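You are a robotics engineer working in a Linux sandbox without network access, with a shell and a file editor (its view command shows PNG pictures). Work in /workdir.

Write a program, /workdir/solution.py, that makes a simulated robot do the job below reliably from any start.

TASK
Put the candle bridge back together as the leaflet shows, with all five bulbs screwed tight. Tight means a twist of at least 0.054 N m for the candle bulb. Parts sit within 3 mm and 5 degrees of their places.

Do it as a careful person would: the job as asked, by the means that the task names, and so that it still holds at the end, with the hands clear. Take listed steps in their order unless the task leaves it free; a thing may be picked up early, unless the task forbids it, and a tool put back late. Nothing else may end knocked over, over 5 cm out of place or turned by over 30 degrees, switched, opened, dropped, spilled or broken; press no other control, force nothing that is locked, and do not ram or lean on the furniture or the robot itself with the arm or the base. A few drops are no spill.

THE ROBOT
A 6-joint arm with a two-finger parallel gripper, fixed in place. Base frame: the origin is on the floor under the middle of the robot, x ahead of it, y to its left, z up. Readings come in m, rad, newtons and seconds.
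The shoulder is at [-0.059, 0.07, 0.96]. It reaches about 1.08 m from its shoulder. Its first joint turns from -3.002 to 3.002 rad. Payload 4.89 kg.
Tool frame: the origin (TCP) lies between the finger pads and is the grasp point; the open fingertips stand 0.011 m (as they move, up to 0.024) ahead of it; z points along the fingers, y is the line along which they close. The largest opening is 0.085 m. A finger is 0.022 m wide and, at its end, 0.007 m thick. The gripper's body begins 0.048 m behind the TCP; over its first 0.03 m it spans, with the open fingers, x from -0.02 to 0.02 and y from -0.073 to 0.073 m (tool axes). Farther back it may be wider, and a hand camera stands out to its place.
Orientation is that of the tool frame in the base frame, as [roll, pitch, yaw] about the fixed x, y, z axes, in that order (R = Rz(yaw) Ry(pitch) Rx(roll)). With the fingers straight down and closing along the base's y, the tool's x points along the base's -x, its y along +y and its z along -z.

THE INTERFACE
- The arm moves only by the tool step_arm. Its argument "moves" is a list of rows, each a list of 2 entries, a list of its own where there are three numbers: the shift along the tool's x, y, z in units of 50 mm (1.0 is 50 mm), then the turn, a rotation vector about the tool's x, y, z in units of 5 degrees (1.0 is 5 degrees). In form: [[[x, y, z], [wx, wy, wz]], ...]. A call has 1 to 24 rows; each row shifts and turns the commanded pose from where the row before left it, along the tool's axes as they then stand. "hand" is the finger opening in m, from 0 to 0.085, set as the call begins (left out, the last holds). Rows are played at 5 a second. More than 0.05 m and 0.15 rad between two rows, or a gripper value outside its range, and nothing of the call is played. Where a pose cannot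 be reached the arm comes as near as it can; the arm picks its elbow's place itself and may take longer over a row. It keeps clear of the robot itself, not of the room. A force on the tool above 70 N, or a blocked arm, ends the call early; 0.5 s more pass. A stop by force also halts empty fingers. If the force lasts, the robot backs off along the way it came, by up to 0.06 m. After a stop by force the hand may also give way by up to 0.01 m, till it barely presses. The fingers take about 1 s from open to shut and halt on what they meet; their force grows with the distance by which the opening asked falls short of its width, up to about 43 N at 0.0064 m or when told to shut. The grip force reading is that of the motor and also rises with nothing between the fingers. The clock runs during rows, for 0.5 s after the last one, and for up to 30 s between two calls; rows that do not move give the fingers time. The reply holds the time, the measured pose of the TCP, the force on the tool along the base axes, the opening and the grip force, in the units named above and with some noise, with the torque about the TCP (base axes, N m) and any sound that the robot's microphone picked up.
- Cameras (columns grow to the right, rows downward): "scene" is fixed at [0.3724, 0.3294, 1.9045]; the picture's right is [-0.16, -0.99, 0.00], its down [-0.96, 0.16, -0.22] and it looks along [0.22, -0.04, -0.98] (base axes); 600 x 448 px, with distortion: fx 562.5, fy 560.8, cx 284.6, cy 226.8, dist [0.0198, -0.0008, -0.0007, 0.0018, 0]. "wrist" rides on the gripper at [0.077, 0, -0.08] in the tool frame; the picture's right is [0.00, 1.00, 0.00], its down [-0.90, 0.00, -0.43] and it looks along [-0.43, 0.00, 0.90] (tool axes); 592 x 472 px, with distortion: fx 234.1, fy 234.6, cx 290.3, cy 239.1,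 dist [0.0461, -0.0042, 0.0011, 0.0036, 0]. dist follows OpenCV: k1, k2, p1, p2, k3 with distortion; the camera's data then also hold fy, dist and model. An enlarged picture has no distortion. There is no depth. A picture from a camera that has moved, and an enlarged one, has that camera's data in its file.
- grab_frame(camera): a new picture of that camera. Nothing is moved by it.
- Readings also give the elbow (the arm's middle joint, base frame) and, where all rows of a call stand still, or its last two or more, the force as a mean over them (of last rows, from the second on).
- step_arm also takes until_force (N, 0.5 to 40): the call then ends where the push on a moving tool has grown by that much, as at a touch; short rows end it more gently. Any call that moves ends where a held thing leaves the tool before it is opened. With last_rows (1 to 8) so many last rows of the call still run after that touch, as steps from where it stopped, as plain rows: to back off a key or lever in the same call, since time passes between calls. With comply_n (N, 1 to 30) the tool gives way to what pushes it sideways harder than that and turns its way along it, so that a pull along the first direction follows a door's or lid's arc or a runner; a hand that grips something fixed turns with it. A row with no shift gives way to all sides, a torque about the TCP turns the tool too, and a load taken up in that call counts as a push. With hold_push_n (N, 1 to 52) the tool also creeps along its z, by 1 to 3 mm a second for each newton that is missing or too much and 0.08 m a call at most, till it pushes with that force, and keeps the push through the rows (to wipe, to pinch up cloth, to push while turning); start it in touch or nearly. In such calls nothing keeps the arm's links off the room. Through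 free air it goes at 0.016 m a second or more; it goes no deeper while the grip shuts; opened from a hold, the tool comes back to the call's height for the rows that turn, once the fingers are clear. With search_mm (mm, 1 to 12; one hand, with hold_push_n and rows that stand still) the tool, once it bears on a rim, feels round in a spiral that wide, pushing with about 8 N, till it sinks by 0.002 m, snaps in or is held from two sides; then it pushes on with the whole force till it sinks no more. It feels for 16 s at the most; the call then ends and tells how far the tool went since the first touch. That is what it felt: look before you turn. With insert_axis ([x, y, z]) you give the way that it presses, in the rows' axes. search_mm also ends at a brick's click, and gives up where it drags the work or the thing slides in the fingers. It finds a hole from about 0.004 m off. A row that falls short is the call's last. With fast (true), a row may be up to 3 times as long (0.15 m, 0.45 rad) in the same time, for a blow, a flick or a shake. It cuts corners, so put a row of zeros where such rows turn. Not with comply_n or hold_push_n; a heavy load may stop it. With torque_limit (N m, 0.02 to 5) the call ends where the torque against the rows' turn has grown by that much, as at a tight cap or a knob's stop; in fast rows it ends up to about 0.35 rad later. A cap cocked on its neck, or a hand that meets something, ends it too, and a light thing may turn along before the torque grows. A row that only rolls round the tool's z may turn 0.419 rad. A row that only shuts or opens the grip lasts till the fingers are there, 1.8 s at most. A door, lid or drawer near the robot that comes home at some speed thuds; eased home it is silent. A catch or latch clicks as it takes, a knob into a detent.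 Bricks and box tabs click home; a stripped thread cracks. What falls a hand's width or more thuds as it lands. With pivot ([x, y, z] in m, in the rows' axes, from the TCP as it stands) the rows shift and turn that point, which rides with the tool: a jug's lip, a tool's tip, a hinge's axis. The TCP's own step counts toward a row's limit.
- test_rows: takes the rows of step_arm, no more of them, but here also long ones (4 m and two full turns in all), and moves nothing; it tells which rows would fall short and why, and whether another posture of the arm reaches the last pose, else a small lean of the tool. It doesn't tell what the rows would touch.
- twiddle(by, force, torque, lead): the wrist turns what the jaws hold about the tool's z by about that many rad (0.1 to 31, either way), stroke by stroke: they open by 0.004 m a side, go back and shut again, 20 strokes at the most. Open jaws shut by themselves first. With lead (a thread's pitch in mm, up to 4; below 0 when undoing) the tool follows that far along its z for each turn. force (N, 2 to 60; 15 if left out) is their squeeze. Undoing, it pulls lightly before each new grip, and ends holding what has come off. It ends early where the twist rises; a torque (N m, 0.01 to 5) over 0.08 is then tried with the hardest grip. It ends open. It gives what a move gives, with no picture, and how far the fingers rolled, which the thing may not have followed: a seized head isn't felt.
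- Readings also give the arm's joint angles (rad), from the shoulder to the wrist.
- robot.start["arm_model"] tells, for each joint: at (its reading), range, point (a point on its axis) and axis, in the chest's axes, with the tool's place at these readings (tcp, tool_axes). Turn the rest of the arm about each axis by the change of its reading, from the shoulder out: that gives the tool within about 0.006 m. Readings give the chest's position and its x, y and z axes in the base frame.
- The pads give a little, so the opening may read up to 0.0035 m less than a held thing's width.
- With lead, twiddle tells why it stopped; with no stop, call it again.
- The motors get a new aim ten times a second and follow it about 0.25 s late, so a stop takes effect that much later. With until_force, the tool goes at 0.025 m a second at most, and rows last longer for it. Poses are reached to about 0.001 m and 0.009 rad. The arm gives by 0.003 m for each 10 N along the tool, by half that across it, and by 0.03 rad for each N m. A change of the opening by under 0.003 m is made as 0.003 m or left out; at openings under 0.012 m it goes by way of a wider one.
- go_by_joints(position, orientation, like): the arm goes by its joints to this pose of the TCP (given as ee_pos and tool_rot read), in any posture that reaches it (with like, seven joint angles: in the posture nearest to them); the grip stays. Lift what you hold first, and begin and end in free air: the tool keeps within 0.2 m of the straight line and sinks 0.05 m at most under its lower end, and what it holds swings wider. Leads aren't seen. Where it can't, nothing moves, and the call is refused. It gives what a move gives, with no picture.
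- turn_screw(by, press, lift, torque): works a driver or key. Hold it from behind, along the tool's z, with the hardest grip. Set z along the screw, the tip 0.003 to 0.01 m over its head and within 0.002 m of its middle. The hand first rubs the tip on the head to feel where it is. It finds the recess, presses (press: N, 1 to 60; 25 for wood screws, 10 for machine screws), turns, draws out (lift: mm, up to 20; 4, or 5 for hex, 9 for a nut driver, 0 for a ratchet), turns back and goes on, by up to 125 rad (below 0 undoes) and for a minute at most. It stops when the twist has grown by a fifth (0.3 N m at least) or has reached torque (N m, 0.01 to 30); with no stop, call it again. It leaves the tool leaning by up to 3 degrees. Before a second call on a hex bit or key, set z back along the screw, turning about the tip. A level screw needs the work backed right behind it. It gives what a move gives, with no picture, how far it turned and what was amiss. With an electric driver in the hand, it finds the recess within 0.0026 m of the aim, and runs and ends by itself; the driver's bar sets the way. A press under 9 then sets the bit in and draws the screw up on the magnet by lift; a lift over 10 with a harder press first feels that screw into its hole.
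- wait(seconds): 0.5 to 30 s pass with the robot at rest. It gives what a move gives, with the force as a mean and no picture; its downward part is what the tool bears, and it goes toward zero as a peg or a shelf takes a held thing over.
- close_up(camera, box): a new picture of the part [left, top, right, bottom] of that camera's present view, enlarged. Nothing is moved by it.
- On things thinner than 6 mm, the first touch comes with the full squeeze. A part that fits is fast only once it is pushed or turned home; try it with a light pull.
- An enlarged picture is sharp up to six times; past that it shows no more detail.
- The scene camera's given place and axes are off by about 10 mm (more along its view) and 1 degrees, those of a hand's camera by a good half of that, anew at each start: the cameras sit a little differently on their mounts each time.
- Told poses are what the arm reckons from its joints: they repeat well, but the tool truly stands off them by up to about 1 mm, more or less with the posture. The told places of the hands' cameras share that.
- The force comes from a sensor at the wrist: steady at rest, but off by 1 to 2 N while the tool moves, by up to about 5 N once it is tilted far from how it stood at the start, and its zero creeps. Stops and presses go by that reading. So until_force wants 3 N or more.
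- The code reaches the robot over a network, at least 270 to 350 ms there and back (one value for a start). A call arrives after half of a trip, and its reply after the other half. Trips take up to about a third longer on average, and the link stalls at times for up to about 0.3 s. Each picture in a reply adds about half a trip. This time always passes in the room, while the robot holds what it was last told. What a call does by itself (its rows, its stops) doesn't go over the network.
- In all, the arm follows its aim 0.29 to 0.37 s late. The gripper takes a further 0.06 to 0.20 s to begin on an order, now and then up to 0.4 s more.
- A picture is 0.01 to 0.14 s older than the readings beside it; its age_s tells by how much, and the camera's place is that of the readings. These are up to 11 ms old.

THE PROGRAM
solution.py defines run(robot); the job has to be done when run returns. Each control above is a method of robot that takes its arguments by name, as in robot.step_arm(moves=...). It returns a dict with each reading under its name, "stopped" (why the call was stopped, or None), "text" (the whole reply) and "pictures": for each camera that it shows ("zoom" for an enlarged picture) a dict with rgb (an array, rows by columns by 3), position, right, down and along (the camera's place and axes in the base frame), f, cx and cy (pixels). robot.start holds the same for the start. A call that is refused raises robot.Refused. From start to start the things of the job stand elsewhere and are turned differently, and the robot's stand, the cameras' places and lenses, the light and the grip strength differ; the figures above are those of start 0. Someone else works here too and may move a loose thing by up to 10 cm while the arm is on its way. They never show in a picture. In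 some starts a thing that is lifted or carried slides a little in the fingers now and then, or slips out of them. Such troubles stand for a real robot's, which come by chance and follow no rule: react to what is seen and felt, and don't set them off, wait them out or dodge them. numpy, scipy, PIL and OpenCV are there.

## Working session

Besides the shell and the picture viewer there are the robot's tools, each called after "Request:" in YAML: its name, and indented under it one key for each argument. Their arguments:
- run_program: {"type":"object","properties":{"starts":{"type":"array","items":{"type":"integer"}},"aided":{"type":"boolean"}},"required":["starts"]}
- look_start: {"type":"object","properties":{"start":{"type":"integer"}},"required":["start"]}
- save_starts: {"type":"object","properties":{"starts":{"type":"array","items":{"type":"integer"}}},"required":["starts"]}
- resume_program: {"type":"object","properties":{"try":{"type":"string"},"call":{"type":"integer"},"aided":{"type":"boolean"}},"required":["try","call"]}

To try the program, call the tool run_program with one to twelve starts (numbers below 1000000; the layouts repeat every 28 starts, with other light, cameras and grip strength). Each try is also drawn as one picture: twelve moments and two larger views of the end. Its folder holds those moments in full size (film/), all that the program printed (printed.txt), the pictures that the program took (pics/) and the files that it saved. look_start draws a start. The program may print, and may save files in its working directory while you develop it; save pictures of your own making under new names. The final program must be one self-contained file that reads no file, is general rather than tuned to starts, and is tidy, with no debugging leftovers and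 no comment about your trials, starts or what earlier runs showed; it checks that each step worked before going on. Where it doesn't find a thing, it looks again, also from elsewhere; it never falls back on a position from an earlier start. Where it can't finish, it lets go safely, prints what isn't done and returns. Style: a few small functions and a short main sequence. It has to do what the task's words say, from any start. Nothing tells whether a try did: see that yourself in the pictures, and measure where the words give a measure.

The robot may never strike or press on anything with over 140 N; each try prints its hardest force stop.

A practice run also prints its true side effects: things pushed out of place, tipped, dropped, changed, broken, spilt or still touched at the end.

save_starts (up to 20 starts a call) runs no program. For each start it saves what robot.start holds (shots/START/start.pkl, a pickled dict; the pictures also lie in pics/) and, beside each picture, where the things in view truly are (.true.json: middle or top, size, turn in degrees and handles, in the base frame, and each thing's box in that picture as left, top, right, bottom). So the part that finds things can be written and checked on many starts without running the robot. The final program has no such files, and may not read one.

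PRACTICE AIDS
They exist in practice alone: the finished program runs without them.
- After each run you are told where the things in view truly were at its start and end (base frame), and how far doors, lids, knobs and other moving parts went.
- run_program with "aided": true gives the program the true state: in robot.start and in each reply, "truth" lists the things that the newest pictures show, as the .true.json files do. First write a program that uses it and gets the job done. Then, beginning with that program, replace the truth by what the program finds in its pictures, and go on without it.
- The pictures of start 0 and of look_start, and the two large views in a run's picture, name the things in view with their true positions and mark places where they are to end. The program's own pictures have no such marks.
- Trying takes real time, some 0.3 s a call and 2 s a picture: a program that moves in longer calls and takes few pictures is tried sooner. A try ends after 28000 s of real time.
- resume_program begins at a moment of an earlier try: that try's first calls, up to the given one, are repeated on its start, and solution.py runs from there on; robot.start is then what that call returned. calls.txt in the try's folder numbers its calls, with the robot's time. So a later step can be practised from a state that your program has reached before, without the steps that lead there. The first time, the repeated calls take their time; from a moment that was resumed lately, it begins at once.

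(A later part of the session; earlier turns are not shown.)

View /tmp/a.png

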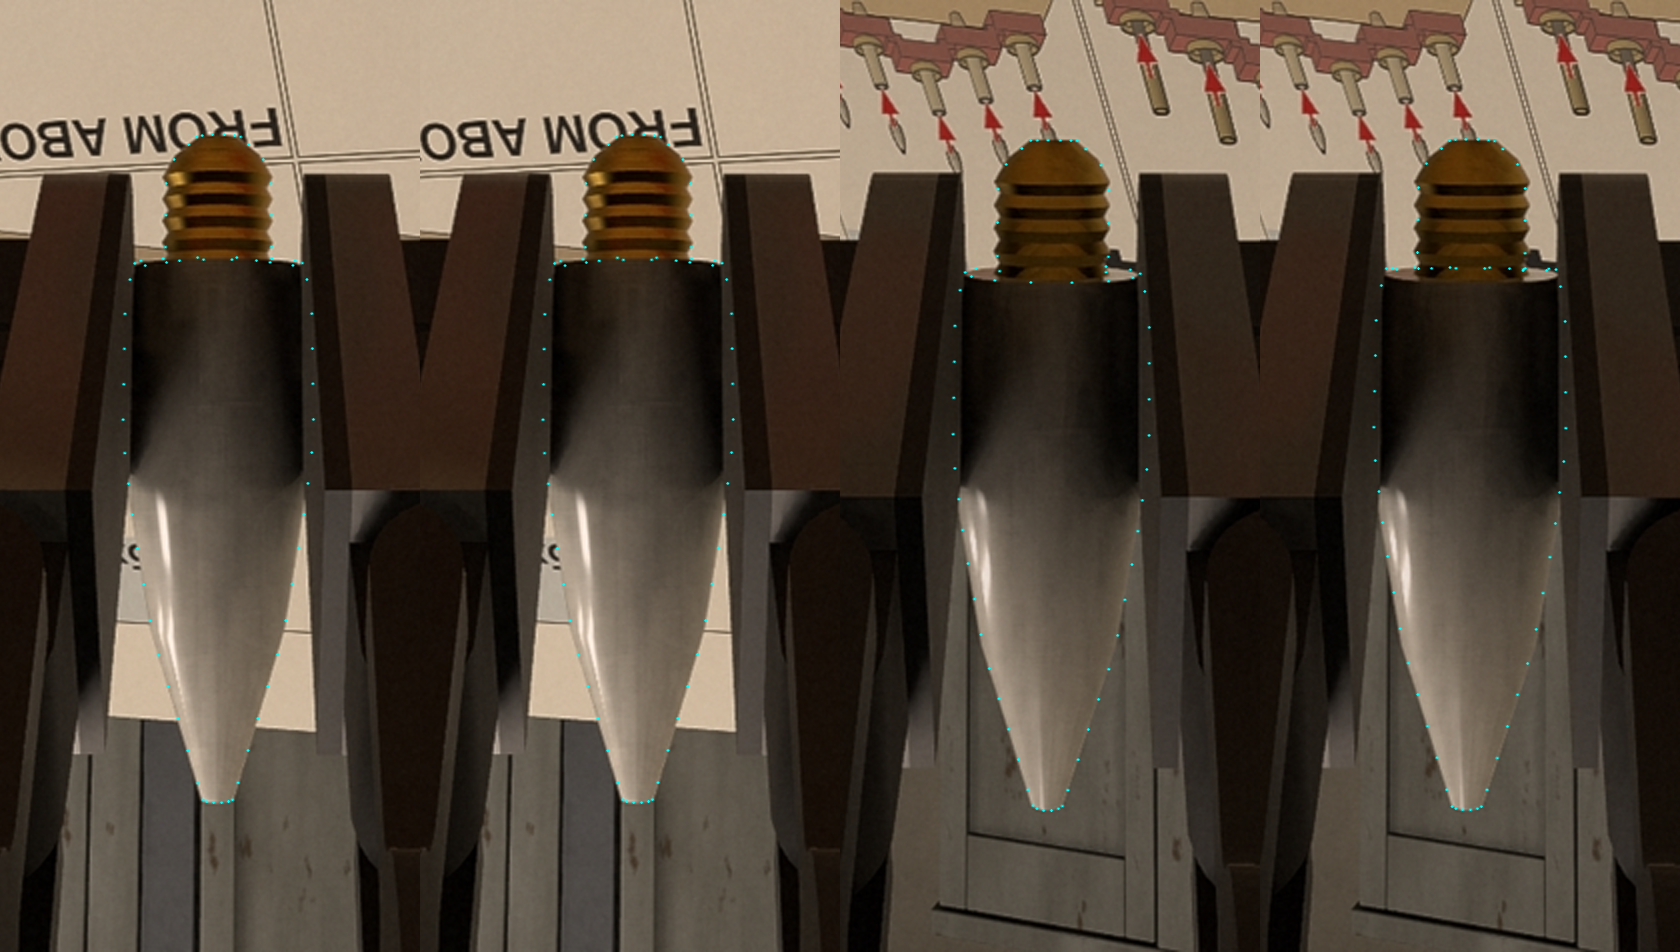

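```bash
cd /workdir && wc -l src/*.py && cat src/10_base.py src/20_shapes.py src/30_arm.py
```

```text
  104 src/10_base.py
  223 src/20_shapes.py
  211 src/30_arm.py
  120 src/40_view.py
  171 src/50_fit.py
   95 src/60_scene.py
  110 src/65_parts.py
   67 src/70_plan.py
  285 src/75_grasp.py
  521 src/80_job.py
 1907 total
"""Put the candle bridge together: drip rings, sleeves, bulbs (screwed tight), firs and the toadstool.

Every thing on the table has a shape model. The models are fitted to pictures of the wrist camera, and
grasps and paths are planned against them. Lengths are in m, except in the shape tables (mm).
"""
import functools
import itertools
from collections import namedtuple

import cv2
import numpy as np
from scipy.optimize import least_squares
from scipy.spatial.transform import Rotation

MM, DEG = 0.001, np.pi / 180
X, Y, UP = np.eye(3)
RANDOM = np.random.default_rng(1)


class Trouble(Exception):
    """A step did not work; the caller may look again and try anew."""


class Astray(Trouble):
    """Something is not where it is thought to be; the whole table needs another look."""


# ---------------------------------------------------------------- geometry

def dot(a, b):
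    return np.einsum('...i,...i->...', a, b)


def length(v):
    return np.sqrt(dot(v, v))


def unit(v):
    return v / np.maximum(length(v), 1e-12)[..., None]


def angle(a, b):
    return np.arccos(np.clip(dot(unit(a), unit(b)), -1, 1))


def heading(yaw, rise=0.0):
    """Unit vectors of the given compass direction and angle over the horizon."""
    return np.stack(np.broadcast_arrays(np.cos(yaw) * np.cos(rise), np.sin(yaw) * np.cos(rise), np.sin(rise)), -1)


def pose(place=(0, 0, 0), axes=np.eye(3)):
    place = np.asarray(place, float)
    result = np.zeros(np.broadcast_shapes(place.shape[:-1], axes.shape[:-2]) + (4, 4))
    result[..., :3, :3], result[..., :3, 3], result[..., 3, 3] = axes, place, 1
    return result


def turn(vector):
    vector = np.asarray(vector, float)
    return Rotation.from_rotvec(vector.reshape(-1, 3)).as_matrix().reshape(vector.shape + (3,))


def turn_between(a, b):
    """Rotation vector that takes pose a to pose b, in the axes of a."""
    return Rotation.from_matrix(np.swapaxes(a[..., :3, :3], -1, -2) @ b[..., :3, :3]).as_rotvec()


def axes_from(z, towards_x):
    y = unit(np.cross(z, towards_x))
    return np.stack(np.broadcast_arrays(np.cross(y, z), y, z), -1)


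def inverse(frame):
    axes = np.swapaxes(frame[..., :3, :3], -1, -2)
    return pose(-np.einsum('...ij,...j->...i', axes, frame[..., :3, 3]), axes)


def carry(frame, points):
    """Points of a frame (or of each of many frames) in the outer frame."""
    origin = frame[..., None, :3, 3] if frame.ndim > 2 else frame[:3, 3]
    return points @ np.swapaxes(frame[..., :3, :3], -1, -2) + origin


def shifted(frame, by):
    return pose(frame[..., :3, 3] + by, frame[..., :3, :3])


def nudged(frame, change, about):
    """The frame shifted by change[:3] and turned by change[3:] about a point, all in outer axes."""
    rotation = turn(change[..., 3:])
    arm = np.einsum('...ij,...j->...i', rotation, frame[..., :3, 3] - about)
    return pose(about + change[..., :3] + arm, rotation @ frame[..., :3, :3])


def spaced(start, end, step):
    """Middles of the equal pieces, each at most a step long, between two points."""
    start, end = np.atleast_1d(start).astype(float), np.atleast_1d(end).astype(float)
    count = max(1, int(np.ceil(length(end - start) / step)))
    return start + (end - start) * ((np.arange(count) + 0.5) / count)[:, None]


def ramp(values, zero, one):
    return np.clip((values - zero) / (one - zero), 0, 1)


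# ---------------------------------------------------------------- shapes

class Box:
    """A cuboid between two corners (mm); the colour is that of its top."""

    def __init__(self, low, high, colour=None, seen=True):
        self.low, self.high = np.array(low) * MM, np.array(high) * MM
        self.colour, self.seen = colour, seen
        self.hull = np.array(list(itertools.product(*zip(self.low, self.high))))

    def distance(self, points):
        over = np.maximum(self.low - points, points - self.high)
        return length(np.maximum(over, 0)) + np.minimum(functools.reduce(np.maximum, over.T), 0)

    def outline(self, eye, step):
        edges = [(a, b) for a, b in itertools.combinations(self.hull, 2) if np.count_nonzero(a - b) == 1]
        lines = [spaced(a, b, step) for a, b in edges]
        return np.vstack(lines), np.vstack([0 * line + unit(b - a) for line, (a, b) in zip(lines, edges)])

    def patches(self):
        xs, ys = (spaced(self.low[k], self.high[k], 0.025)[:, 0] for k in (0, 1))
        points = np.array(list(itertools.product(xs, ys, [self.high[2]])))
        return points, 0 * points + UP * np.prod((self.high - self.low)[:2]) / len(points)


class Lathe:
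    """A turned body with an upright axis; the profile (radius, height in mm) runs outward at the bottom.

    The corners of the profile with the given numbers (or else all) are sharp enough to be seen as rims.
    """
    CELL, MARGIN = 0.2 * MM, 20 * MM

    def __init__(self, profile, colour=None, at=(0, 0, 0), seen=True, sharp=None):
        self.profile, self.at = np.array(profile, float) * MM, np.array(at) * MM
        self.colour, self.seen = colour, seen
        self.sides = list(zip(self.profile, self.profile[1:]))
        self.sharp = range(len(profile)) if sharp is None else sharp
        self.hull = np.vstack([self.circle(r, z, 12)[0] for r, z in self.profile])
        self.low, self.high = self.hull.min(0), self.hull.max(0)
        self.corner = np.array([0, self.profile[:, 1].min() - self.MARGIN])
        size = np.int32((self.profile.max(0) + self.MARGIN - self.corner) / self.CELL)
        solid = np.zeros(size[::-1], np.uint8)
        cv2.fillPoly(solid, [np.int32(np.round((self.profile - self.corner) / self.CELL))], 1)
        outside, inside = (cv2.distanceTransform(mask, cv2.DIST_L2, 5) for mask in (1 - solid, solid))
        self.table = (outside - np.maximum(inside - 1, 0)) * self.CELL

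    def circle(self, radius, height, count):
        outward = heading((np.arange(count) + 0.5) * 2 * np.pi / count)
        return self.at + radius * outward + height * UP, outward

    def distance(self, points):
        local = points - self.at
        cells = (np.stack([np.hypot(local[..., 0], local[..., 1]), local[..., 2]], -1) - self.corner) / self.CELL
        near = np.clip(cells, 0, np.array(self.table.shape[::-1]) - 1)
        column, row = np.moveaxis(np.int32(near + 0.5), -1, 0)
        return self.table[row, column] + length(cells - near) * self.CELL

    def outline(self, eye, step):
        """Points and tangents of the rims and of the lines where the surface turns away from the eye."""
        points, tangents, eye = [], [], eye - self.at
        for k in np.flatnonzero(self.profile[:-1, 0] > 0):
            rim, outward = self.circle(*self.profile[k], max(12, int(2 * np.pi * self.profile[k, 0] / step)))
            before, after = (dot((b - a)[1] * outward - (b - a)[0] * UP, eye + self.at - rim) for a, b in (self.sides[k - 1], self.sides[k]))
            shown = (before * after < 0) | (k in self.sharp)
            points.append(rim[shown])
            tangents.append(np.cross(UP, outward[shown]))
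        for a, b in self.sides:
            (r, z), (dr, dz) = spaced(a, b, min(step, 5 * MM)).T, unit(b - a)
            cosine = (r[0] + dr * (eye[2] - z[0]) / dz) / max(np.hypot(*eye[:2]), 1e-6) if dz > 0.1 else 1
            for side in (-1, 1) if abs(cosine) < 1 and length(b - a) > 1.5 * MM else ():
                outward = heading(np.arctan2(eye[1], eye[0]) + side * np.arccos(cosine))
                points.append(self.at + r[:, None] * outward + z[:, None] * UP)
                tangents.append(np.tile(dr * outward + dz * UP, (len(r), 1)))
        return np.vstack(points), np.vstack(tangents)

    def patches(self):
        """Points of the surface with their normals, which are as long as the patches are large."""
        points, normals = [], []
        for a, b in self.sides:
            stations = spaced(a, b, 7 * MM)
            dr, dz = (b - a) / len(stations)
            for r, z in stations:
                ring, outward = self.circle(r, z, 8 if r < 12 * MM else 14)
                points.append(ring)
                normals.append((dz * outward - dr * UP) * 2 * np.pi * r / len(ring))
        return np.vstack(points), np.vstack(normals)


class Shape:
    """A kind of thing: solid pieces, the holes seen in them, and the coloured skin by which it is found."""

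    def __init__(self, name, pieces, holes=(), skin=None, step=3 * MM):
        self.name, self.pieces, self.holes, self.step = name, pieces, holes, step
        self.hull = np.vstack([piece.hull for piece in pieces])
        self.low, self.high = self.hull.min(0), self.hull.max(0)
        self.middle, self.corners = (self.low + self.high) / 2, Box(self.low / MM, self.high / MM).hull
        self.skin = [(piece.colour, *piece.patches()) for piece in skin or pieces if piece.colour]
        self.colour = self.skin[0][0] if self.skin else None
        self.one_side = sum(length(normals).sum() for _, _, normals in self.skin) / 4

    def distance(self, points, reach):
        """Signed distance of the points from the surface, capped at the reach."""
        result = np.full(len(points), reach)
        x, y, z = np.ascontiguousarray(points.T)
        for piece in self.pieces:
            low, high = piece.low - reach, piece.high + reach
            near = np.flatnonzero((x > low[0]) & (x < high[0]) & (y > low[1]) & (y < high[1]) & (z > low[2]) & (z < high[2]))
            if len(near):
                result[near] = np.minimum(result[near], piece.distance(points[near]))
        return result

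    def outline(self, eye):
        lines = [piece.outline(eye, self.step) for piece in [*self.pieces, *self.holes] if piece.seen]
        return np.vstack([points for points, _ in lines]), np.vstack([tangents for _, tangents in lines])


def rod(radius, height, at, **more):
    return Lathe([(0, 0), (radius, 0), (radius, height), (0, height)], at=at, **more)


def hole(radius, at):
    return Lathe([(radius, 0), (0, 0)], at=at)


RING = Shape('drip ring', [Lathe([(7.05, 0), (13, 0), (19.7, 3), (19.7, 12), (17.7, 12), (17.7, 7), (11, 4), (7.05, 4),
                                  (7.05, 0)], sharp=[3, 4, 7])],
             skin=[Lathe([(7, 1), (19.7, 3), (19.7, 12), (7, 9)], 'brass')])
SLEEVE = Shape('candle sleeve', [Lathe([(8, 0), (9.22, 0), (9.22, 59.5), (8, 59.5), (7, 58.5), (7, 1), (8, 0)],
                                       sharp=[1, 2, 4, 5])],
               skin=[Lathe([(7, 0), (9.2, 0), (9.2, 59.5), (7, 59.5)], 'cream')])
BULB = Shape('candle bulb', [Lathe([(0, 0), (1.9, 0), (4.35, 2.5), (4.35, 10.3), (6.85, 10.3), (7.57, 13), (7.6, 24),
                                    (6.6, 31), (5, 39), (1.15, 50.4), (0, 50.4)], sharp=[4])],
             skin=[Lathe([(0, 10.3), (7.5, 11), (7.6, 24), (5, 39), (1.2, 50.4)], 'white'),
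                   Lathe([(0, 0), (4.35, 2), (4.35, 10.3)], 'brass')])
FIR = Shape('fir tree', [Lathe([(0, 0), (4, 0), (4, 12), (10, 12), (10, 26), (15.9, 26), (15.9, 30.9), (10.2, 42),
                                (13.45, 42), (13.45, 46.9), (7.9, 57), (9.95, 57), (9.95, 61.9), (1, 75), (0, 75)],
                               sharp=[1, 3, 5])],
            skin=[Lathe([(10, 26), (15.9, 26), (15.5, 31), (12, 47), (9, 62), (1, 75)], 'green')])
TOADSTOOL = Shape('toadstool', [Lathe([(0, 0), (4, 0), (4, 12), (9.6, 12), (8.55, 36), (16.95, 36), (16.95, 44.5),
                                       (13.5, 50), (8.7, 54), (4, 56), (0, 56)], sharp=[1, 3, 5])],
                  skin=[Lathe([(8.5, 36), (17, 36), (17, 44.5), (13.5, 50), (4, 56), (0, 56)], 'red'),
                        Lathe([(4, 12), (9.6, 12), (9.3, 20)], 'white')])

POSTS = [(-140, 30, 108.8), (140, 30, 108.8), (-70, 30, 135.8), (70, 30, 135.8), (0, 30, 162.8)]
BRIDGE_HOLES = [(-105, -32, 20), (105, -32, 20), (0, -32, 20)]
BRIDGE_MARKS = np.array([*POSTS, *BRIDGE_HOLES]) * MM
POST_LENGTH = 64
BRIDGE_BLOCKS = [Box((x - 34.5, 8.5, z - 88), (x + 34.5, 51.5, z - POST_LENGTH), 'red') for x, _, z in POSTS]
BRIDGE = Shape('candle bridge',
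               [Box((-175, -58, 3), (175, 58, 20), 'wood'), *BRIDGE_BLOCKS,
                *[rod(6.5, POST_LENGTH, (x, y, z - POST_LENGTH)) for x, y, z in POSTS]],
               holes=[hole(4.1, at) for at in BRIDGE_HOLES] + [hole(4.9, at) for at in POSTS],
               skin=[*BRIDGE_BLOCKS, Box((-175, -58, 0), (175, 0, 20), 'wood')], step=10 * MM)
PEG_BOARD = Shape('peg board', [Box((-75, -140, 0), (75, 140, 12), 'wood'),
                                *[rod(6.25, 13, (-42, y, 12), colour='wood') for y in range(-110, 111, 55)]], step=10 * MM)
HOLE_BOARD = Shape('hole board', [Box((-75, -140, 0), (75, 140, 22), 'wood')],
                   holes=[hole(5.25, (-40, y, 22)) for y in range(-110, 111, 55)]
                   + [hole(4.5, (35, y, 22)) for y in (-90, 0, 90)], step=10 * MM)
VALVE_RACK = Shape('valve rack', [Box((-90, -150, 0), (90, 150, 24), 'wood'), Box((6, -122, 24), (34, -102, 44)),
                                  *[rod(19, top - 24, (x, y, 24), seen=False) for x in (-62, 0, 62)
                                    for y, top in ((-34, 82), (38, 95), (113, 113))]], step=10 * MM)
LEAFLET = Shape('leaflet', [Box((-210, 0, -3), (210, 301, 0))], step=15 * MM,
                skin=[*[Box((x - 38, y, -1), (x + 38, y + 22, 0), 'print') for x in (-150, -50, 50, 150) for y in (48, 173)],
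                      *[Box((-200, y, -1), (200, y + 20, 0), 'paper') for y in (115, 235)]])
LEAFLET_SLOPE = 60.4 * DEG
TABLE = Shape('table', [Box((0, 0, -30), (2400, 700, 0))], step=15 * MM)
SURROUNDINGS = Shape('wall and radio', [Box((-500, -1000, -700), (0, 1500, 1500)), Box((1175, 130, 0), (1800, 420, 140)),
                                        Box((1140, 430, 0), (1800, 660, 280))])
TABLE_FROM_RACK = pose((-1.052, -0.198, 0))


class Thing:
    """A shape at a pose in the base frame."""

    def __init__(self, shape, frame):
        self.shape, self.pose = shape, frame

    @property
    def middle(self):
        return carry(self.pose, self.shape.middle)

    @property
    def axis(self):
        return self.pose[:3, 2]

    @property
    def hull(self):
        return carry(self.pose, self.shape.hull)

    def distance(self, points, reach):
        return self.shape.distance(carry(inverse(self.pose), points), reach)


def without(things, *left_out):
    return [thing for thing in things if thing not in left_out]


def distance_to(things, points, reach):
    """Distance of each point from the nearest of the things, capped at the reach."""
    flat = points.reshape(-1, 3)
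    result = np.full(len(flat), reach)
    x, y, z = columns = np.ascontiguousarray(flat.T)
    least, most = columns.min(1, initial=np.inf), columns.max(1, initial=-np.inf)
    for thing in things:
        corners = thing.pose[:3, :3] @ thing.shape.corners.T + thing.pose[:3, 3:]
        low, high = corners.min(1) - reach, corners.max(1) + reach
        if np.all(low < most) and np.all(high > least):
            near = np.flatnonzero((z < high[2]) & (x > low[0]) & (x < high[0]) & (y > low[1]) & (y < high[1]))
            if len(near):
                result[near] = np.minimum(result[near], thing.distance(flat[near], reach))
    return result.reshape(points.shape[:-1])


SIGHT_STEPS = np.concatenate([[1, 2, 3.2, 4.6, 6.2, 8, 10, 12.5, 15, 18], np.arange(22, 130, 6), np.arange(130, 320, 10)]) * MM


def in_sight(points, eye, things):
    """Tells for each point whether no thing lies between it and the eye."""
    along = np.minimum(SIGHT_STEPS, length(eye - points)[..., None])
    rays = points[..., None, :] + along[..., None] * unit(eye - points)[..., None, :]
    return np.all(distance_to(things, rays, 5 * MM) > np.minimum(0.025 * along - 0.45 * MM, 3 * MM), -1)


# ---------------------------------------------------------------- the arm's and the hand's geometry

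SHOULDER = np.array([0.06, 0, 0.96])
UPPER_ARM, FOREARM, WRIST_SIDE, WRIST_DROP, HAND_LENGTH = 0.425, 0.3922, 0.1337, 0.0998, 0.2421
JOINT_LOW = np.array([-2.9, -1.5, 0.2, -1.1, 0.3, -2.98])
JOINT_HIGH = np.array([2.9, 1.9, 2.7, 4.7, 2.85, 2.98])
WIDE_OPEN = 0.085


def arm_points(joints):
    """Elbow, forearm's end, the two wrist centres, and the tool's pose."""
    q = np.moveaxis(joints, -1, 0)
    left = heading(q[0] + np.pi / 2)
    elbow = SHOULDER + UPPER_ARM * heading(q[0], np.pi / 2 - q[1])
    end = elbow + FOREARM * heading(q[0], np.pi / 2 - q[1] - q[2])
    drop = heading(q[0], q[3] - q[1] - q[2])
    z = np.cos(q[4])[..., None] * left + np.sin(q[4])[..., None] * np.cross(left, drop)
    x = -np.cos(q[5])[..., None] * drop - np.sin(q[5])[..., None] * np.cross(z, drop)
    inner = end + WRIST_SIDE * left
    outer = inner + WRIST_DROP * drop
    return elbow, end, inner, outer, pose(outer + HAND_LENGTH * z, axes_from(z, x))


def tool_at(joints):
    return arm_points(joints)[-1]


def joints_for(tool):
    """Joint angles (elbow up) for tool poses; NaN where a pose is out of reach."""
    x, z = tool[..., :3, 0], tool[..., :3, 2]
    wrist = tool[..., :3, 3] - HAND_LENGTH * z - SHOULDER
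    with np.errstate(invalid='ignore', divide='ignore'):
        swing = np.arctan2(wrist[..., 1], wrist[..., 0]) - np.arcsin(WRIST_SIDE / length(wrist[..., :2]))
        ahead, left = heading(swing), heading(swing + np.pi / 2)
        drop = unit(np.cross(z, left))
        end = wrist - WRIST_DROP * drop
        out, high = dot(end, ahead), end[..., 2]
        bend = np.arccos((out ** 2 + high ** 2 - UPPER_ARM ** 2 - FOREARM ** 2) / (2 * UPPER_ARM * FOREARM))
        lift = np.arctan2(out, high) - np.arctan2(FOREARM * np.sin(bend), UPPER_ARM + FOREARM * np.cos(bend))
        joints = np.stack([swing, lift, bend, lift + bend + np.arctan2(drop[..., 2], dot(drop, ahead)),
                           angle(z, left), np.arctan2(-dot(x, np.cross(z, drop)), -dot(x, drop))], -1)
        return np.where(np.all((joints > JOINT_LOW) & (joints < JOINT_HIGH), -1)[..., None], joints, np.nan)


def fingertip(opening):
    """How far the fingertips stand ahead of the TCP."""
    return np.sqrt(0.0575 ** 2 - (opening / 2 - 0.0057) ** 2) - 0.033


def hand_boxes(opening):
    """Corners of the boxes that enclose what the wrist camera sees of the hand, in the tool frame."""
    h, t = opening / 2 / MM, fingertip(opening) / MM
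    finger = [Box((-11, h, t - 38), (11, h + 7.5, t)), Box((-7, h, t - 38), (7, h + 13, t - 6)),
              Box((-19, 0.75 * h, -70), (19, h + 30, t - 35)), Box((-20, 0, -80), (20, 75, -49))]
    return [box.hull * side for box in finger for side in ([1, 1, 1], [1, -1, 1])]


def finger_spheres(opening):
    """Centres and radii of the spheres and bare points that stand for the fingers: their corners, and the rest."""
    h, t = opening / 2 / MM, fingertip(opening) / MM
    grid = itertools.product
    corners = [*grid((-11, 11), [h + 7.5], [t], [0]), *grid((-7, 7), [h + 13], [t - 6], [0])]
    rest = [*grid((-11, -5.5, 0, 5.5, 11), [h], [t], [0]), *grid((-5.5, 0, 5.5), [h + 7.5], [t], [0]),
            *grid((-11, 11), (h, h + 7.5), t - np.array([5, 10, 16, 22, 29, 36]), [0]),
            *grid((-7, 0, 7), [h + 3.75], t - np.array([4, 11, 18, 25, 32]), [3.75]),
            *grid([0], [h + 6.5], t - np.array([12, 19, 26, 33]), [6.5]),
            *grid((-7, 7), [h + 13], t - np.array([16, 26]), [0])]
    return [np.vstack([finger, np.array(finger) * [1, -1, 1, 1]]) * MM for finger in (corners, rest)]


def hand_spheres(opening):
    """The same for the knuckles, the palm, the hand's body and the camera, with some room to spare."""
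    h, t = opening / 2 / MM, fingertip(opening) / MM
    grid = itertools.product
    return MM * np.array([*grid((-9, 9), (-h - 20, -0.75 * h - 12, 0.75 * h + 12, h + 20), [t - 48], [13]),
                          *grid((-3, 3), (-52, -26, 0, 26, 52), (-70, -88), [23]),
                          *grid([0], [0], (-115, -140, -165), [44]), (0, 0, -200, 52),
                          (83, 0, -101, 26), (55, 0, -112, 19), *grid([-43], [0], (-92, -111), [19])])


def room_for_spheres(centres, radii, things, enough):
    return (distance_to(things, centres, enough + radii.max()) - radii).min(-1)


def room_for_hand(tools, opening, things, enough=12 * MM):
    """Least distance between the hand and the things for each tool pose, up to what is enough; negative in touch."""
    room = np.full(len(tools), enough)
    corners, fingers = finger_spheres(opening)
    for spheres in corners, hand_spheres(opening), fingers:
        free = room > 0
        room[free] = np.minimum(room[free], room_for_spheres(carry(tools[free], spheres[:, :3]), spheres[:, 3], things, enough))
    return room


def room_for_arm(joints, things, enough=12 * MM):
    """The same for the arm's links; negative where the arm is folded too tightly or there is no posture."""
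    valid = np.isfinite(joints[:, 0])
    elbow, end, inner, outer, tools = arm_points(joints[valid])
    forearm = np.stack([elbow + (end - elbow) * share for share in np.linspace(0, 1, 7)], 1)
    links = np.concatenate([forearm, np.stack([(end + inner) / 2, inner, (inner + outer) / 2, outer], 1)], 1)
    hand = carry(tools, np.array([[0, 0, 0], [0.085, 0, -0.1], [0, 0, -0.1], [0, 0, -HAND_LENGTH]]))
    apart = (length(hand[:, :, None] - forearm[:, None]).min(2) - [0.125, 0.1, 0.125, 0.125]).min(1)
    off_column = length((np.concatenate([hand, links[:, -5:]], 1) - SHOULDER)[..., :2]).min(1) - 0.2
    result = np.full(len(joints), -1.0)
    result[valid] = np.where(np.minimum(apart, off_column) > 0,
                             room_for_spheres(links, np.full(links.shape[1], 0.07), things, enough), -1)
    return np.minimum(result, enough)


def joint_line(start, end):
    """Postures along a straight line in joint space, close enough together to be played as rows."""
    count = max(1, int(np.abs(end - start).max() / 0.14))
    while True:
        joints = np.linspace(start, end, count + 1)
        tools = tool_at(joints)
        excess = max(length(np.diff(tools[:, :3, 3], axis=0)).max() / 0.044,
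                     length(turn_between(tools[:-1], tools[1:])).max() / 0.135)
        if excess <= 1:
            return joints[1:]
        count = int(np.ceil(count * excess))


def straight_line(start, end, step):
    """Tool poses from one pose (left out) to another."""
    rotation, shift = turn_between(start, end), end[:3, 3] - start[:3, 3]
    count = max(1, int(np.ceil(max(length(shift), 0.33 * length(rotation)) / step)))
    shares = np.arange(1, count + 1)[:, None] / count
    return pose(start[:3, 3] + shares * shift, start[:3, :3] @ turn(shares * rotation))


def eased(start, tools):
    """The tool poses, ending in two short steps, which the arm follows more exactly than a long one."""
    last = np.diff(np.concatenate([start[None], tools])[-2:, :3, 3], axis=0)[0]
    if length(last) < 6.6 * MM:
        return tools
    return np.concatenate([tools[:-1], shifted(tools[-1], np.array([-4.4, -2.2, 0])[:, None] * MM * unit(last))])


# ---------------------------------------------------------------- talking to the robot

STILL = [[0, 0, 0], [0, 0, 0]]


class Arm:
    """The robot's controls, and its latest readings."""

    def __init__(self, robot):
        self.robot = robot
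        self.read(robot.start)
        self.lens = robot.start['pictures']['wrist']
        self.camera = Camera()
        self.camera_on_tool = inverse(self.tool) @ camera_pose(self.lens)

    def read(self, reply):
        self.tool = pose(reply['ee_pos'], Rotation.from_euler('xyz', reply['tool_rot']).as_matrix())
        self.joints = np.delete(reply['joint angles'], 2)
        self.opening = float(np.clip(reply['gripper_width'], 0, WIDE_OPEN))
        self.force = np.array(reply['ft_force'])
        return reply

    def follow(self, tools, **options):
        """Move through tool poses. Returns why the arm stopped early, or None."""
        tools = eased(self.tool, tools)
        while len(tools):
            chain, tools = np.concatenate([self.tool[None], tools[:22]]), tools[22:]
            shifts = (inverse(chain[:-1]) @ chain[1:])[:, :3, 3] / 0.05
            turns = turn_between(chain[:-1], chain[1:]) / (5 * DEG)
            rows = np.stack([shifts, turns], 1).tolist() + [STILL, STILL]
            try:
                reply = self.read(self.robot.step_arm(moves=rows, **options))
            except self.robot.Refused as refusal:
                raise Trouble(f'a move was refused: {refusal}')
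            if reply['stopped']:
                return reply['stopped']
            if length(self.tool[:3, 3] - chain[-1, :3, 3]) > 5 * MM or length(turn_between(self.tool, chain[-1])) > 0.04:
                return 'the arm fell short'
        return None

    def move(self, target, step=0.02, **options):
        return self.follow(straight_line(self.tool, target, step), **options)

    def set_opening(self, opening):
        self.read(self.robot.step_arm(moves=[STILL], hand=float(np.clip(opening, 0, WIDE_OPEN))))

    def feel(self, way):
        """Press the held part along a way and feel round in a spiral till it sinks in."""
        return self.read(self.robot.step_arm(moves=[STILL], hold_push_n=6, search_mm=4, insert_axis=(way @ self.tool[:3, :3]).tolist()))

    def rest(self, seconds=0.5):
        return self.read(self.robot.wait(seconds=seconds))

    def look(self, points=None, hand_masked=True):
        """An enlarged picture of the wrist camera that holds the given points, or else the whole of its view."""
        size = np.array(self.lens['rgb'].shape[1::-1])
        low, high, distance = np.zeros(2), size, 0.5
        if points is not None:
            local = carry(inverse(self.tool @ self.camera_on_tool @ self.camera.correction), points)
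            flat = np.clip(local[:, :2] / np.maximum(local[:, 2:], 0.01), -1.3, 1.3)
            pixels = flat * (1 + self.lens['dist'][0] * dot(flat, flat))[:, None] * self.lens['f']
            pixels = np.clip(pixels + [self.lens['cx'], self.lens['cy']], 0, size)
            half = size / 2 * np.clip((np.ptp(pixels, axis=0) / size).max(), 1 / 6, 1)
            middle = np.clip((pixels.min(0) + pixels.max(0)) / 2, half, size - half)
            low, high, distance = middle - half, middle + half, max(local[:, 2].mean(), 0.1)
        reply = self.robot.close_up(camera='wrist', box=[int(edge) for edge in (*low, *high)])
        picture = reply['pictures']['zoom']
        axes = camera_pose(picture)[:3, :3] @ self.camera_on_tool[:3, :3].T
        tool = pose(self.tool[:3, 3], axes)
        picture = dict(picture, position=carry(tool, self.camera_on_tool[:3, 3]))
        return View(self.camera, picture, tool, self.opening if hand_masked else None, distance)
```

```bash
cd /workdir && cat src/40_view.py src/50_fit.py
```

```text
# ---------------------------------------------------------------- pictures

def colour_map(name, rgb, bulb_size):
    """How much (0 to 1) each pixel looks like the named colour; rgb is given relative to the table's grey."""
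    red, green, blue = np.moveaxis(np.log(np.float32(rgb) + 0.04), -1, 0)
    redness, yellowness = red - green, green - blue
    if name == 'wood':
        return ramp(yellowness, 0.12, 0.22) * ramp(redness, 0.03, 0.08) * ramp(redness, 0.5, 0.4)
    if name == 'red':
        return ramp(redness - np.maximum(yellowness, 0), 0.12, 0.28)
    if name == 'print':
        return ramp(red - blue, 0.12, 0.25)
    if name == 'paper':
        return ramp(green, -0.4, 0.4) * ramp(red - blue, 0.25, 0.15)
    if name == 'green':
        return ramp(redness, -0.1, -0.25) * ramp(yellowness, 0, 0.1)
    if name == 'brass':
        return np.maximum(ramp(yellowness - redness, 0.25, 0.4) * ramp(redness, -0.08, 0), ramp(green, 0.7, 0.85))
    if name == 'cream':
        lit = ramp(yellowness, 0.08, 0.14) * ramp(yellowness, 0.5, 0.4) * ramp(green, -0.6, -0.3)
        return np.maximum(lit * ramp(redness, -0.05, 0) * ramp(redness, 0.18, 0.12), 0.4 * colour_map('wood', rgb, bulb_size))
    ground = cv2.morphologyEx(blue, cv2.MORPH_OPEN, np.ones((bulb_size, bulb_size), np.uint8))
    return ramp(blue - ground, 0.08, 0.25) * ramp(yellowness, 0.2, 0.13) * ramp(np.abs(redness), 0.2, 0.12) * ramp(green, -0.5, -0.1)


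class Camera:
    """What is learnt about the wrist camera: its true place on its mount and how it shows the table's grey."""

    def __init__(self):
        self.mount, self.grey = np.zeros(6), np.full(3, 90.0)

    @property
    def correction(self):
        return pose(self.mount[:3], turn(self.mount[3:]))


def camera_pose(picture):
    return pose(picture['position'], np.column_stack([picture[axis] for axis in ('right', 'down', 'along')]))


class View:
    """An enlarged picture of the wrist camera, with the hand masked out if its opening is given."""

    def __init__(self, camera, picture, tool, opening, distance=0.4):
        self.camera, self.tool, self.distance = camera, tool, distance
        self.rgb = np.asarray(picture['rgb'])[..., :3]
        self.focal, self.centre = picture['f'], np.array([picture['cx'], picture['cy']])
        self.told = camera_pose(picture)
        self.smooth = cv2.GaussianBlur(self.rgb.astype(np.float32), (0, 0), 0.8)
        self.colours = {}
        self.free = np.ones(self.rgb.shape[:2], np.float32)
        if opening is not None:
            self.free[self.cover([carry(tool, box) for box in hand_boxes(opening)], 3 * MM) > 0] = 0
        self.hide_behind([])

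    @property
    def pose(self):
        return self.told @ self.camera.correction

    @property
    def eye(self):
        return self.pose[:3, 3]

    def project(self, points):
        """Pixels and depths of points of the base frame."""
        local = carry(inverse(self.pose), points)
        depth = np.maximum(local[..., 2], 0.01)
        return self.centre + self.focal * local[..., :2] / depth[..., None], depth

    def rays(self, pixels):
        """Directions of the lines of sight through some pixels, scaled to unit depth."""
        return np.column_stack([(pixels - self.centre) / self.focal, np.ones(len(pixels))]) @ self.pose[:3, :3].T

    def holds(self, points, border=0):
        pixels, _ = self.project(points)
        return np.all((pixels > border) & (pixels < np.array(self.free.shape[::-1]) - border), -1)

    def hide_behind(self, things):
        """Note for each pixel how deep the camera can see before it meets the hand or one of the things."""
        self.depth = 9 * self.free
        for thing in things:
            eye = carry(inverse(thing.pose), self.eye)
            for piece in thing.shape.pieces:
                rows, columns = np.nonzero(self.cover([carry(thing.pose, piece.hull)]))
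                rays = self.rays(np.column_stack([columns, rows])) @ thing.pose[:3, :3] + 1e-9
                entry = np.minimum((piece.low - eye) / rays, (piece.high - eye) / rays).max(1)
                self.depth[rows, columns] = np.minimum(self.depth[rows, columns], entry)

    def cover(self, clouds, margin=0.0):
        """Mask of the convex hulls of some clouds of points."""
        mask = np.zeros(self.rgb.shape[:2], np.uint8)
        for cloud in clouds:
            pixels, depth = self.project(cloud)
            hull = cv2.convexHull(np.int32(np.clip(np.round(pixels), -8000, 8000)))
            cv2.fillConvexPoly(mask, hull, 1)
            cv2.polylines(mask, [hull], True, 1, int(np.clip(2 * margin * self.focal / depth.max(), 1, 200)))
        return mask

    def silhouette(self, things, margin=0.0, but=None):
        """Mask of the things, without their pieces of one colour."""
        return self.cover([carry(thing.pose, piece.hull) for thing in things for piece in thing.shape.pieces
                           if not but or piece.colour != but], margin)

    def colour(self, name):
        """Map from -1 (not of this colour) over 0 (hidden by the hand) to 1."""
        if name not in self.colours:
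            bulb_size = int(24 * MM * self.focal / self.distance) | 1
            likeness = colour_map(name, self.smooth / self.camera.grey, bulb_size)
            self.colours[name] = np.float32(2 * likeness - 1) * self.free
        return self.colours[name]


def sample(image, pixels):
    """Interpolated values of an image; zero outside it."""
    flat = np.float32(pixels.reshape(-1, 2))
    padded = np.vstack([flat, np.zeros((-len(flat) % 1000, 2), np.float32)]).reshape(-1, 1000, 2)
    values = cv2.remap(image, padded, None, cv2.INTER_LINEAR)
    return values.reshape((-1,) + image.shape[2:])[:len(flat)].reshape(pixels.shape[:-1] + image.shape[2:])


# ---------------------------------------------------------------- fitting shapes to pictures

# A spread is a matrix whose rows are the likely errors of a pose: a shift and a turn, in the base frame.

def on_table(shift, yaw, height=0.0):
    return np.diag([shift, shift, height, 0, 0, yaw])


def free_pose(shift, lean):
    return np.diag([shift, shift, shift, lean, lean, lean])


def in_axes(frame):
    """Takes a spread from the axes of a frame to those of the base."""
    return np.kron(np.eye(2), frame[:3, :3].T)


class ColourSearch:
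    """Scores poses of a shape by how well its skin covers the pixels of its colours that nothing else explains."""

    def __init__(self, shape, views):
        self.shape = shape
        self.maps = {view: {name: view.colour(name).copy() for name, _, _ in shape.skin} for view in views}

    def rule_out(self, things, margin=2 * MM, but=None):
        for view, maps in self.maps.items():
            covered = view.silhouette(things, margin, but) > 0
            for image in maps.values():
                image[covered] = np.minimum(image[covered], 0)

    def tally(self, frames):
        """For each pose: the area (m2) that is seen in the right colour less that in a wrong one, and all that is seen."""
        matched, seen = np.zeros((2, len(frames)))
        middles = carry(frames, self.shape.middle[None])[:, 0]
        for view, maps in self.maps.items():
            near = np.flatnonzero(view.holds(middles, -length(self.shape.high - self.shape.middle) * view.focal / view.distance))
            towards_eye = unit(carry(inverse(frames[near]), view.eye[None])[:, 0] - self.shape.middle)
            for name, points, normals in self.shape.skin if len(near) else ():
                pixels, depth = view.project(carry(frames[near], points))
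                areas = np.maximum(towards_eye @ normals.T, 0) * (sample(view.depth, pixels) > depth - 2 * MM)
                matched[near] += dot(areas, sample(maps[name], pixels))
                seen[near] += areas.sum(-1)
        return matched, seen

    def match(self, frames):
        return self.tally(frames)[0]

    def share(self, thing):
        """The match of one thing as a share of its area in view, from -1 to 1."""
        matched, seen = self.tally(thing.pose[None])
        return matched[0] / max(seen[0], 1e-9)

    def seeds(self, frames):
        """The poses, each shifted sideways so that its skin lies behind some pixel of the shape's main colour."""
        rays = [view.rays(3.0 * np.argwhere(maps[self.shape.colour][::3, ::3] > 0.3)[:, ::-1]) for view, maps in self.maps.items()]
        eyes = np.repeat([view.eye for view in self.maps], [len(some) for some in rays], 0)
        if not len(eyes):
            return frames[:0]
        chosen = RANDOM.integers(len(eyes), size=len(frames))
        eyes, rays = eyes[chosen], np.vstack(rays)[chosen]
        skin = np.vstack([points for name, points, _ in self.shape.skin if name == self.shape.colour])
        anchors = carry(frames, skin[RANDOM.integers(len(skin), size=(len(frames), 1))])[:, 0]
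        spots = eyes + rays * ((anchors - eyes)[:, 2] / np.minimum(rays[:, 2], -0.05))[:, None]
        return shifted(frames, (spots - anchors) * [1, 1, 0])

    def best(self, seeds, spread, starts=4):
        """The best pose that is reached from the most promising seeds."""
        found = np.array([self.improve(seed, spread, tries=100) for seed in seeds[np.argsort(-self.match(seeds))[:starts]]])
        return found[self.match(found).argmax()]

    def improve(self, frame, spread, rounds=8, tries=200):
        about = carry(frame, self.shape.middle)
        return nudged(frame, climb(lambda c: self.match(nudged(frame, c, about)), spread, rounds, tries), about)


def climb(score, spread, rounds=8, tries=200):
    """Cross-entropy search for the change of pose that scores best."""
    best, mix = np.zeros(6), spread
    for _ in range(rounds):
        changes = best + RANDOM.standard_normal((tries, len(mix))) @ mix
        changes[0] = best
        elite = changes[np.argsort(-score(changes))[:tries // 10]]
        mix = np.vstack([0.9 * (elite - best) / np.sqrt(len(elite)), 0.3 * mix])
        mix = np.linalg.qr(mix, mode='r')
        best = elite[:len(elite) // 2].mean(0)
    return best


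class Edges:
    """The visible outline of a thing in one view, with the picture's edge strength across it."""
    SAMPLES = 41

    def __init__(self, thing, view, others, reach):
        points, tangents = thing.shape.outline(carry(inverse(thing.pose), view.eye))
        points, tangents = carry(thing.pose, points), tangents @ thing.pose[:3, :3].T
        pixels, depth = view.project(points)
        keep = sample(view.free, pixels) > 0.99
        keep[keep] = in_sight(points[keep], view.eye, [thing, *others])
        self.points, pixels, depth = points[keep], pixels[keep], depth[keep]
        self.view, self.count = view, keep.sum()
        if not self.count:
            return
        along = unit(view.project(self.points + 1e-4 * tangents[keep])[0] - pixels)
        across = along[:, ::-1] * [1, -1]
        self.pixel = depth / view.focal
        self.normals = np.column_stack([across, -dot(across, pixels - view.centre) / view.focal]) @ view.pose[:3, :3].T
        self.step = np.maximum(2 * reach / self.SAMPLES, 0.5 * self.pixel)
        offsets = (np.arange(self.SAMPLES + 2) - self.SAMPLES // 2 - 1) * (self.step / self.pixel)[:, None]
        lines = pixels[:, None] + offsets[..., None] * across[:, None]
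        tones = sum(sample(view.smooth, lines + k * along[:, None]) for k in (-2, 0, 2)) / 3 / view.camera.grey
        level = cv2.GaussianBlur(tones, (13, 1), 3, borderType=cv2.BORDER_REPLICATE)[:, 1:-1] + 0.05
        light = tones ** 2.2
        self.strength = np.tanh(length((light[:, 2:] - light[:, :-2]) / level ** 1.7) / 0.9)
        self.strength *= np.all((lines[:, 1:-1] > 1) & (lines[:, 1:-1] < np.array(view.free.shape[::-1]) - 2), -1)

    def slopes(self, about):
        """How the outline moves across itself as the thing shifts and turns about a point."""
        return np.hstack([self.normals, np.cross(self.points - about, self.normals)])

    def score(self, moves):
        at = np.clip(np.int32(moves / self.step + self.SAMPLES / 2), 0, self.SAMPLES - 1)
        return self.strength[np.arange(self.count), at].sum(-1)

    def nearest(self, tolerance):
        """Offset and strength of the picture's edge that best answers each point of the outline."""
        left, middle, right = self.strength[:, :-2], self.strength[:, 1:-1], self.strength[:, 2:]
        peak = (middle > left) & (middle >= right) & (middle > 0.15)
        steps = np.arange(middle.shape[1]) - middle.shape[1] // 2
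        offsets = (steps + 0.5 * (right - left) / np.maximum(2 * middle - left - right, 1e-6)) * self.step[:, None]
        tolerance = np.maximum(tolerance, self.pixel)[:, None]
        worth = peak * middle / (1 + (offsets / tolerance) ** 2) ** 2
        best = np.arange(self.count), worth.argmax(1)
        return np.where(peak[best], offsets[best], 0), worth[best]


def edges_of(thing, views, others, reach):
    found = [Edges(thing, view, [other for other in others if other is not thing], reach) for view in views]
    return [edges for edges in found if edges.count > 5]


def align(thing, views, others, spread):
    """Search the neighbourhood of a thing's pose for where its outline lies on edges."""
    outlines = edges_of(thing, views, others, 2.5 * length(spread[:, :3]).max())
    about = thing.middle
    slopes = [edges.slopes(about) for edges in outlines]
    if outlines:
        change = climb(lambda c: sum(e.score(c @ s.T) for e, s in zip(outlines, slopes)), spread, tries=300)
        thing.pose = nudged(thing.pose, change, about)


def refine(thing, views, others, spread, tolerances, mount_spread=np.zeros((6, 6))):
    """Least-squares fit of a thing (and, if wanted, the camera's mount) to the nearest edges, within tolerances in mm.

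    Returns the share of the outline that is matched.
    """
    total = np.zeros(12)
    for tolerance in np.array(tolerances) * MM:
        outlines = edges_of(thing, views, others, 3 * tolerance)
        if not outlines:
            return 0.0
        rows = np.vstack([np.hstack([edges.slopes(thing.middle) @ spread.T,
                                     -edges.slopes(edges.view.eye) @ (mount_spread @ in_axes(edges.view.pose)).T])
                          for edges in outlines])
        offsets, worth = np.hstack([edges.nearest(tolerance) for edges in outlines])
        weighted = rows.T * worth / (np.concatenate([edges.pixel for edges in outlines]) ** 2 + (0.3 * MM) ** 2)
        change = np.linalg.solve(weighted @ rows + np.eye(12), weighted @ offsets - total)
        total += change
        thing.pose = nudged(thing.pose, change[:6] @ spread, thing.middle)
        outlines[0].view.camera.mount += change[6:] @ mount_spread
    return np.mean(ramp(worth, 0.05, 0.25))
```

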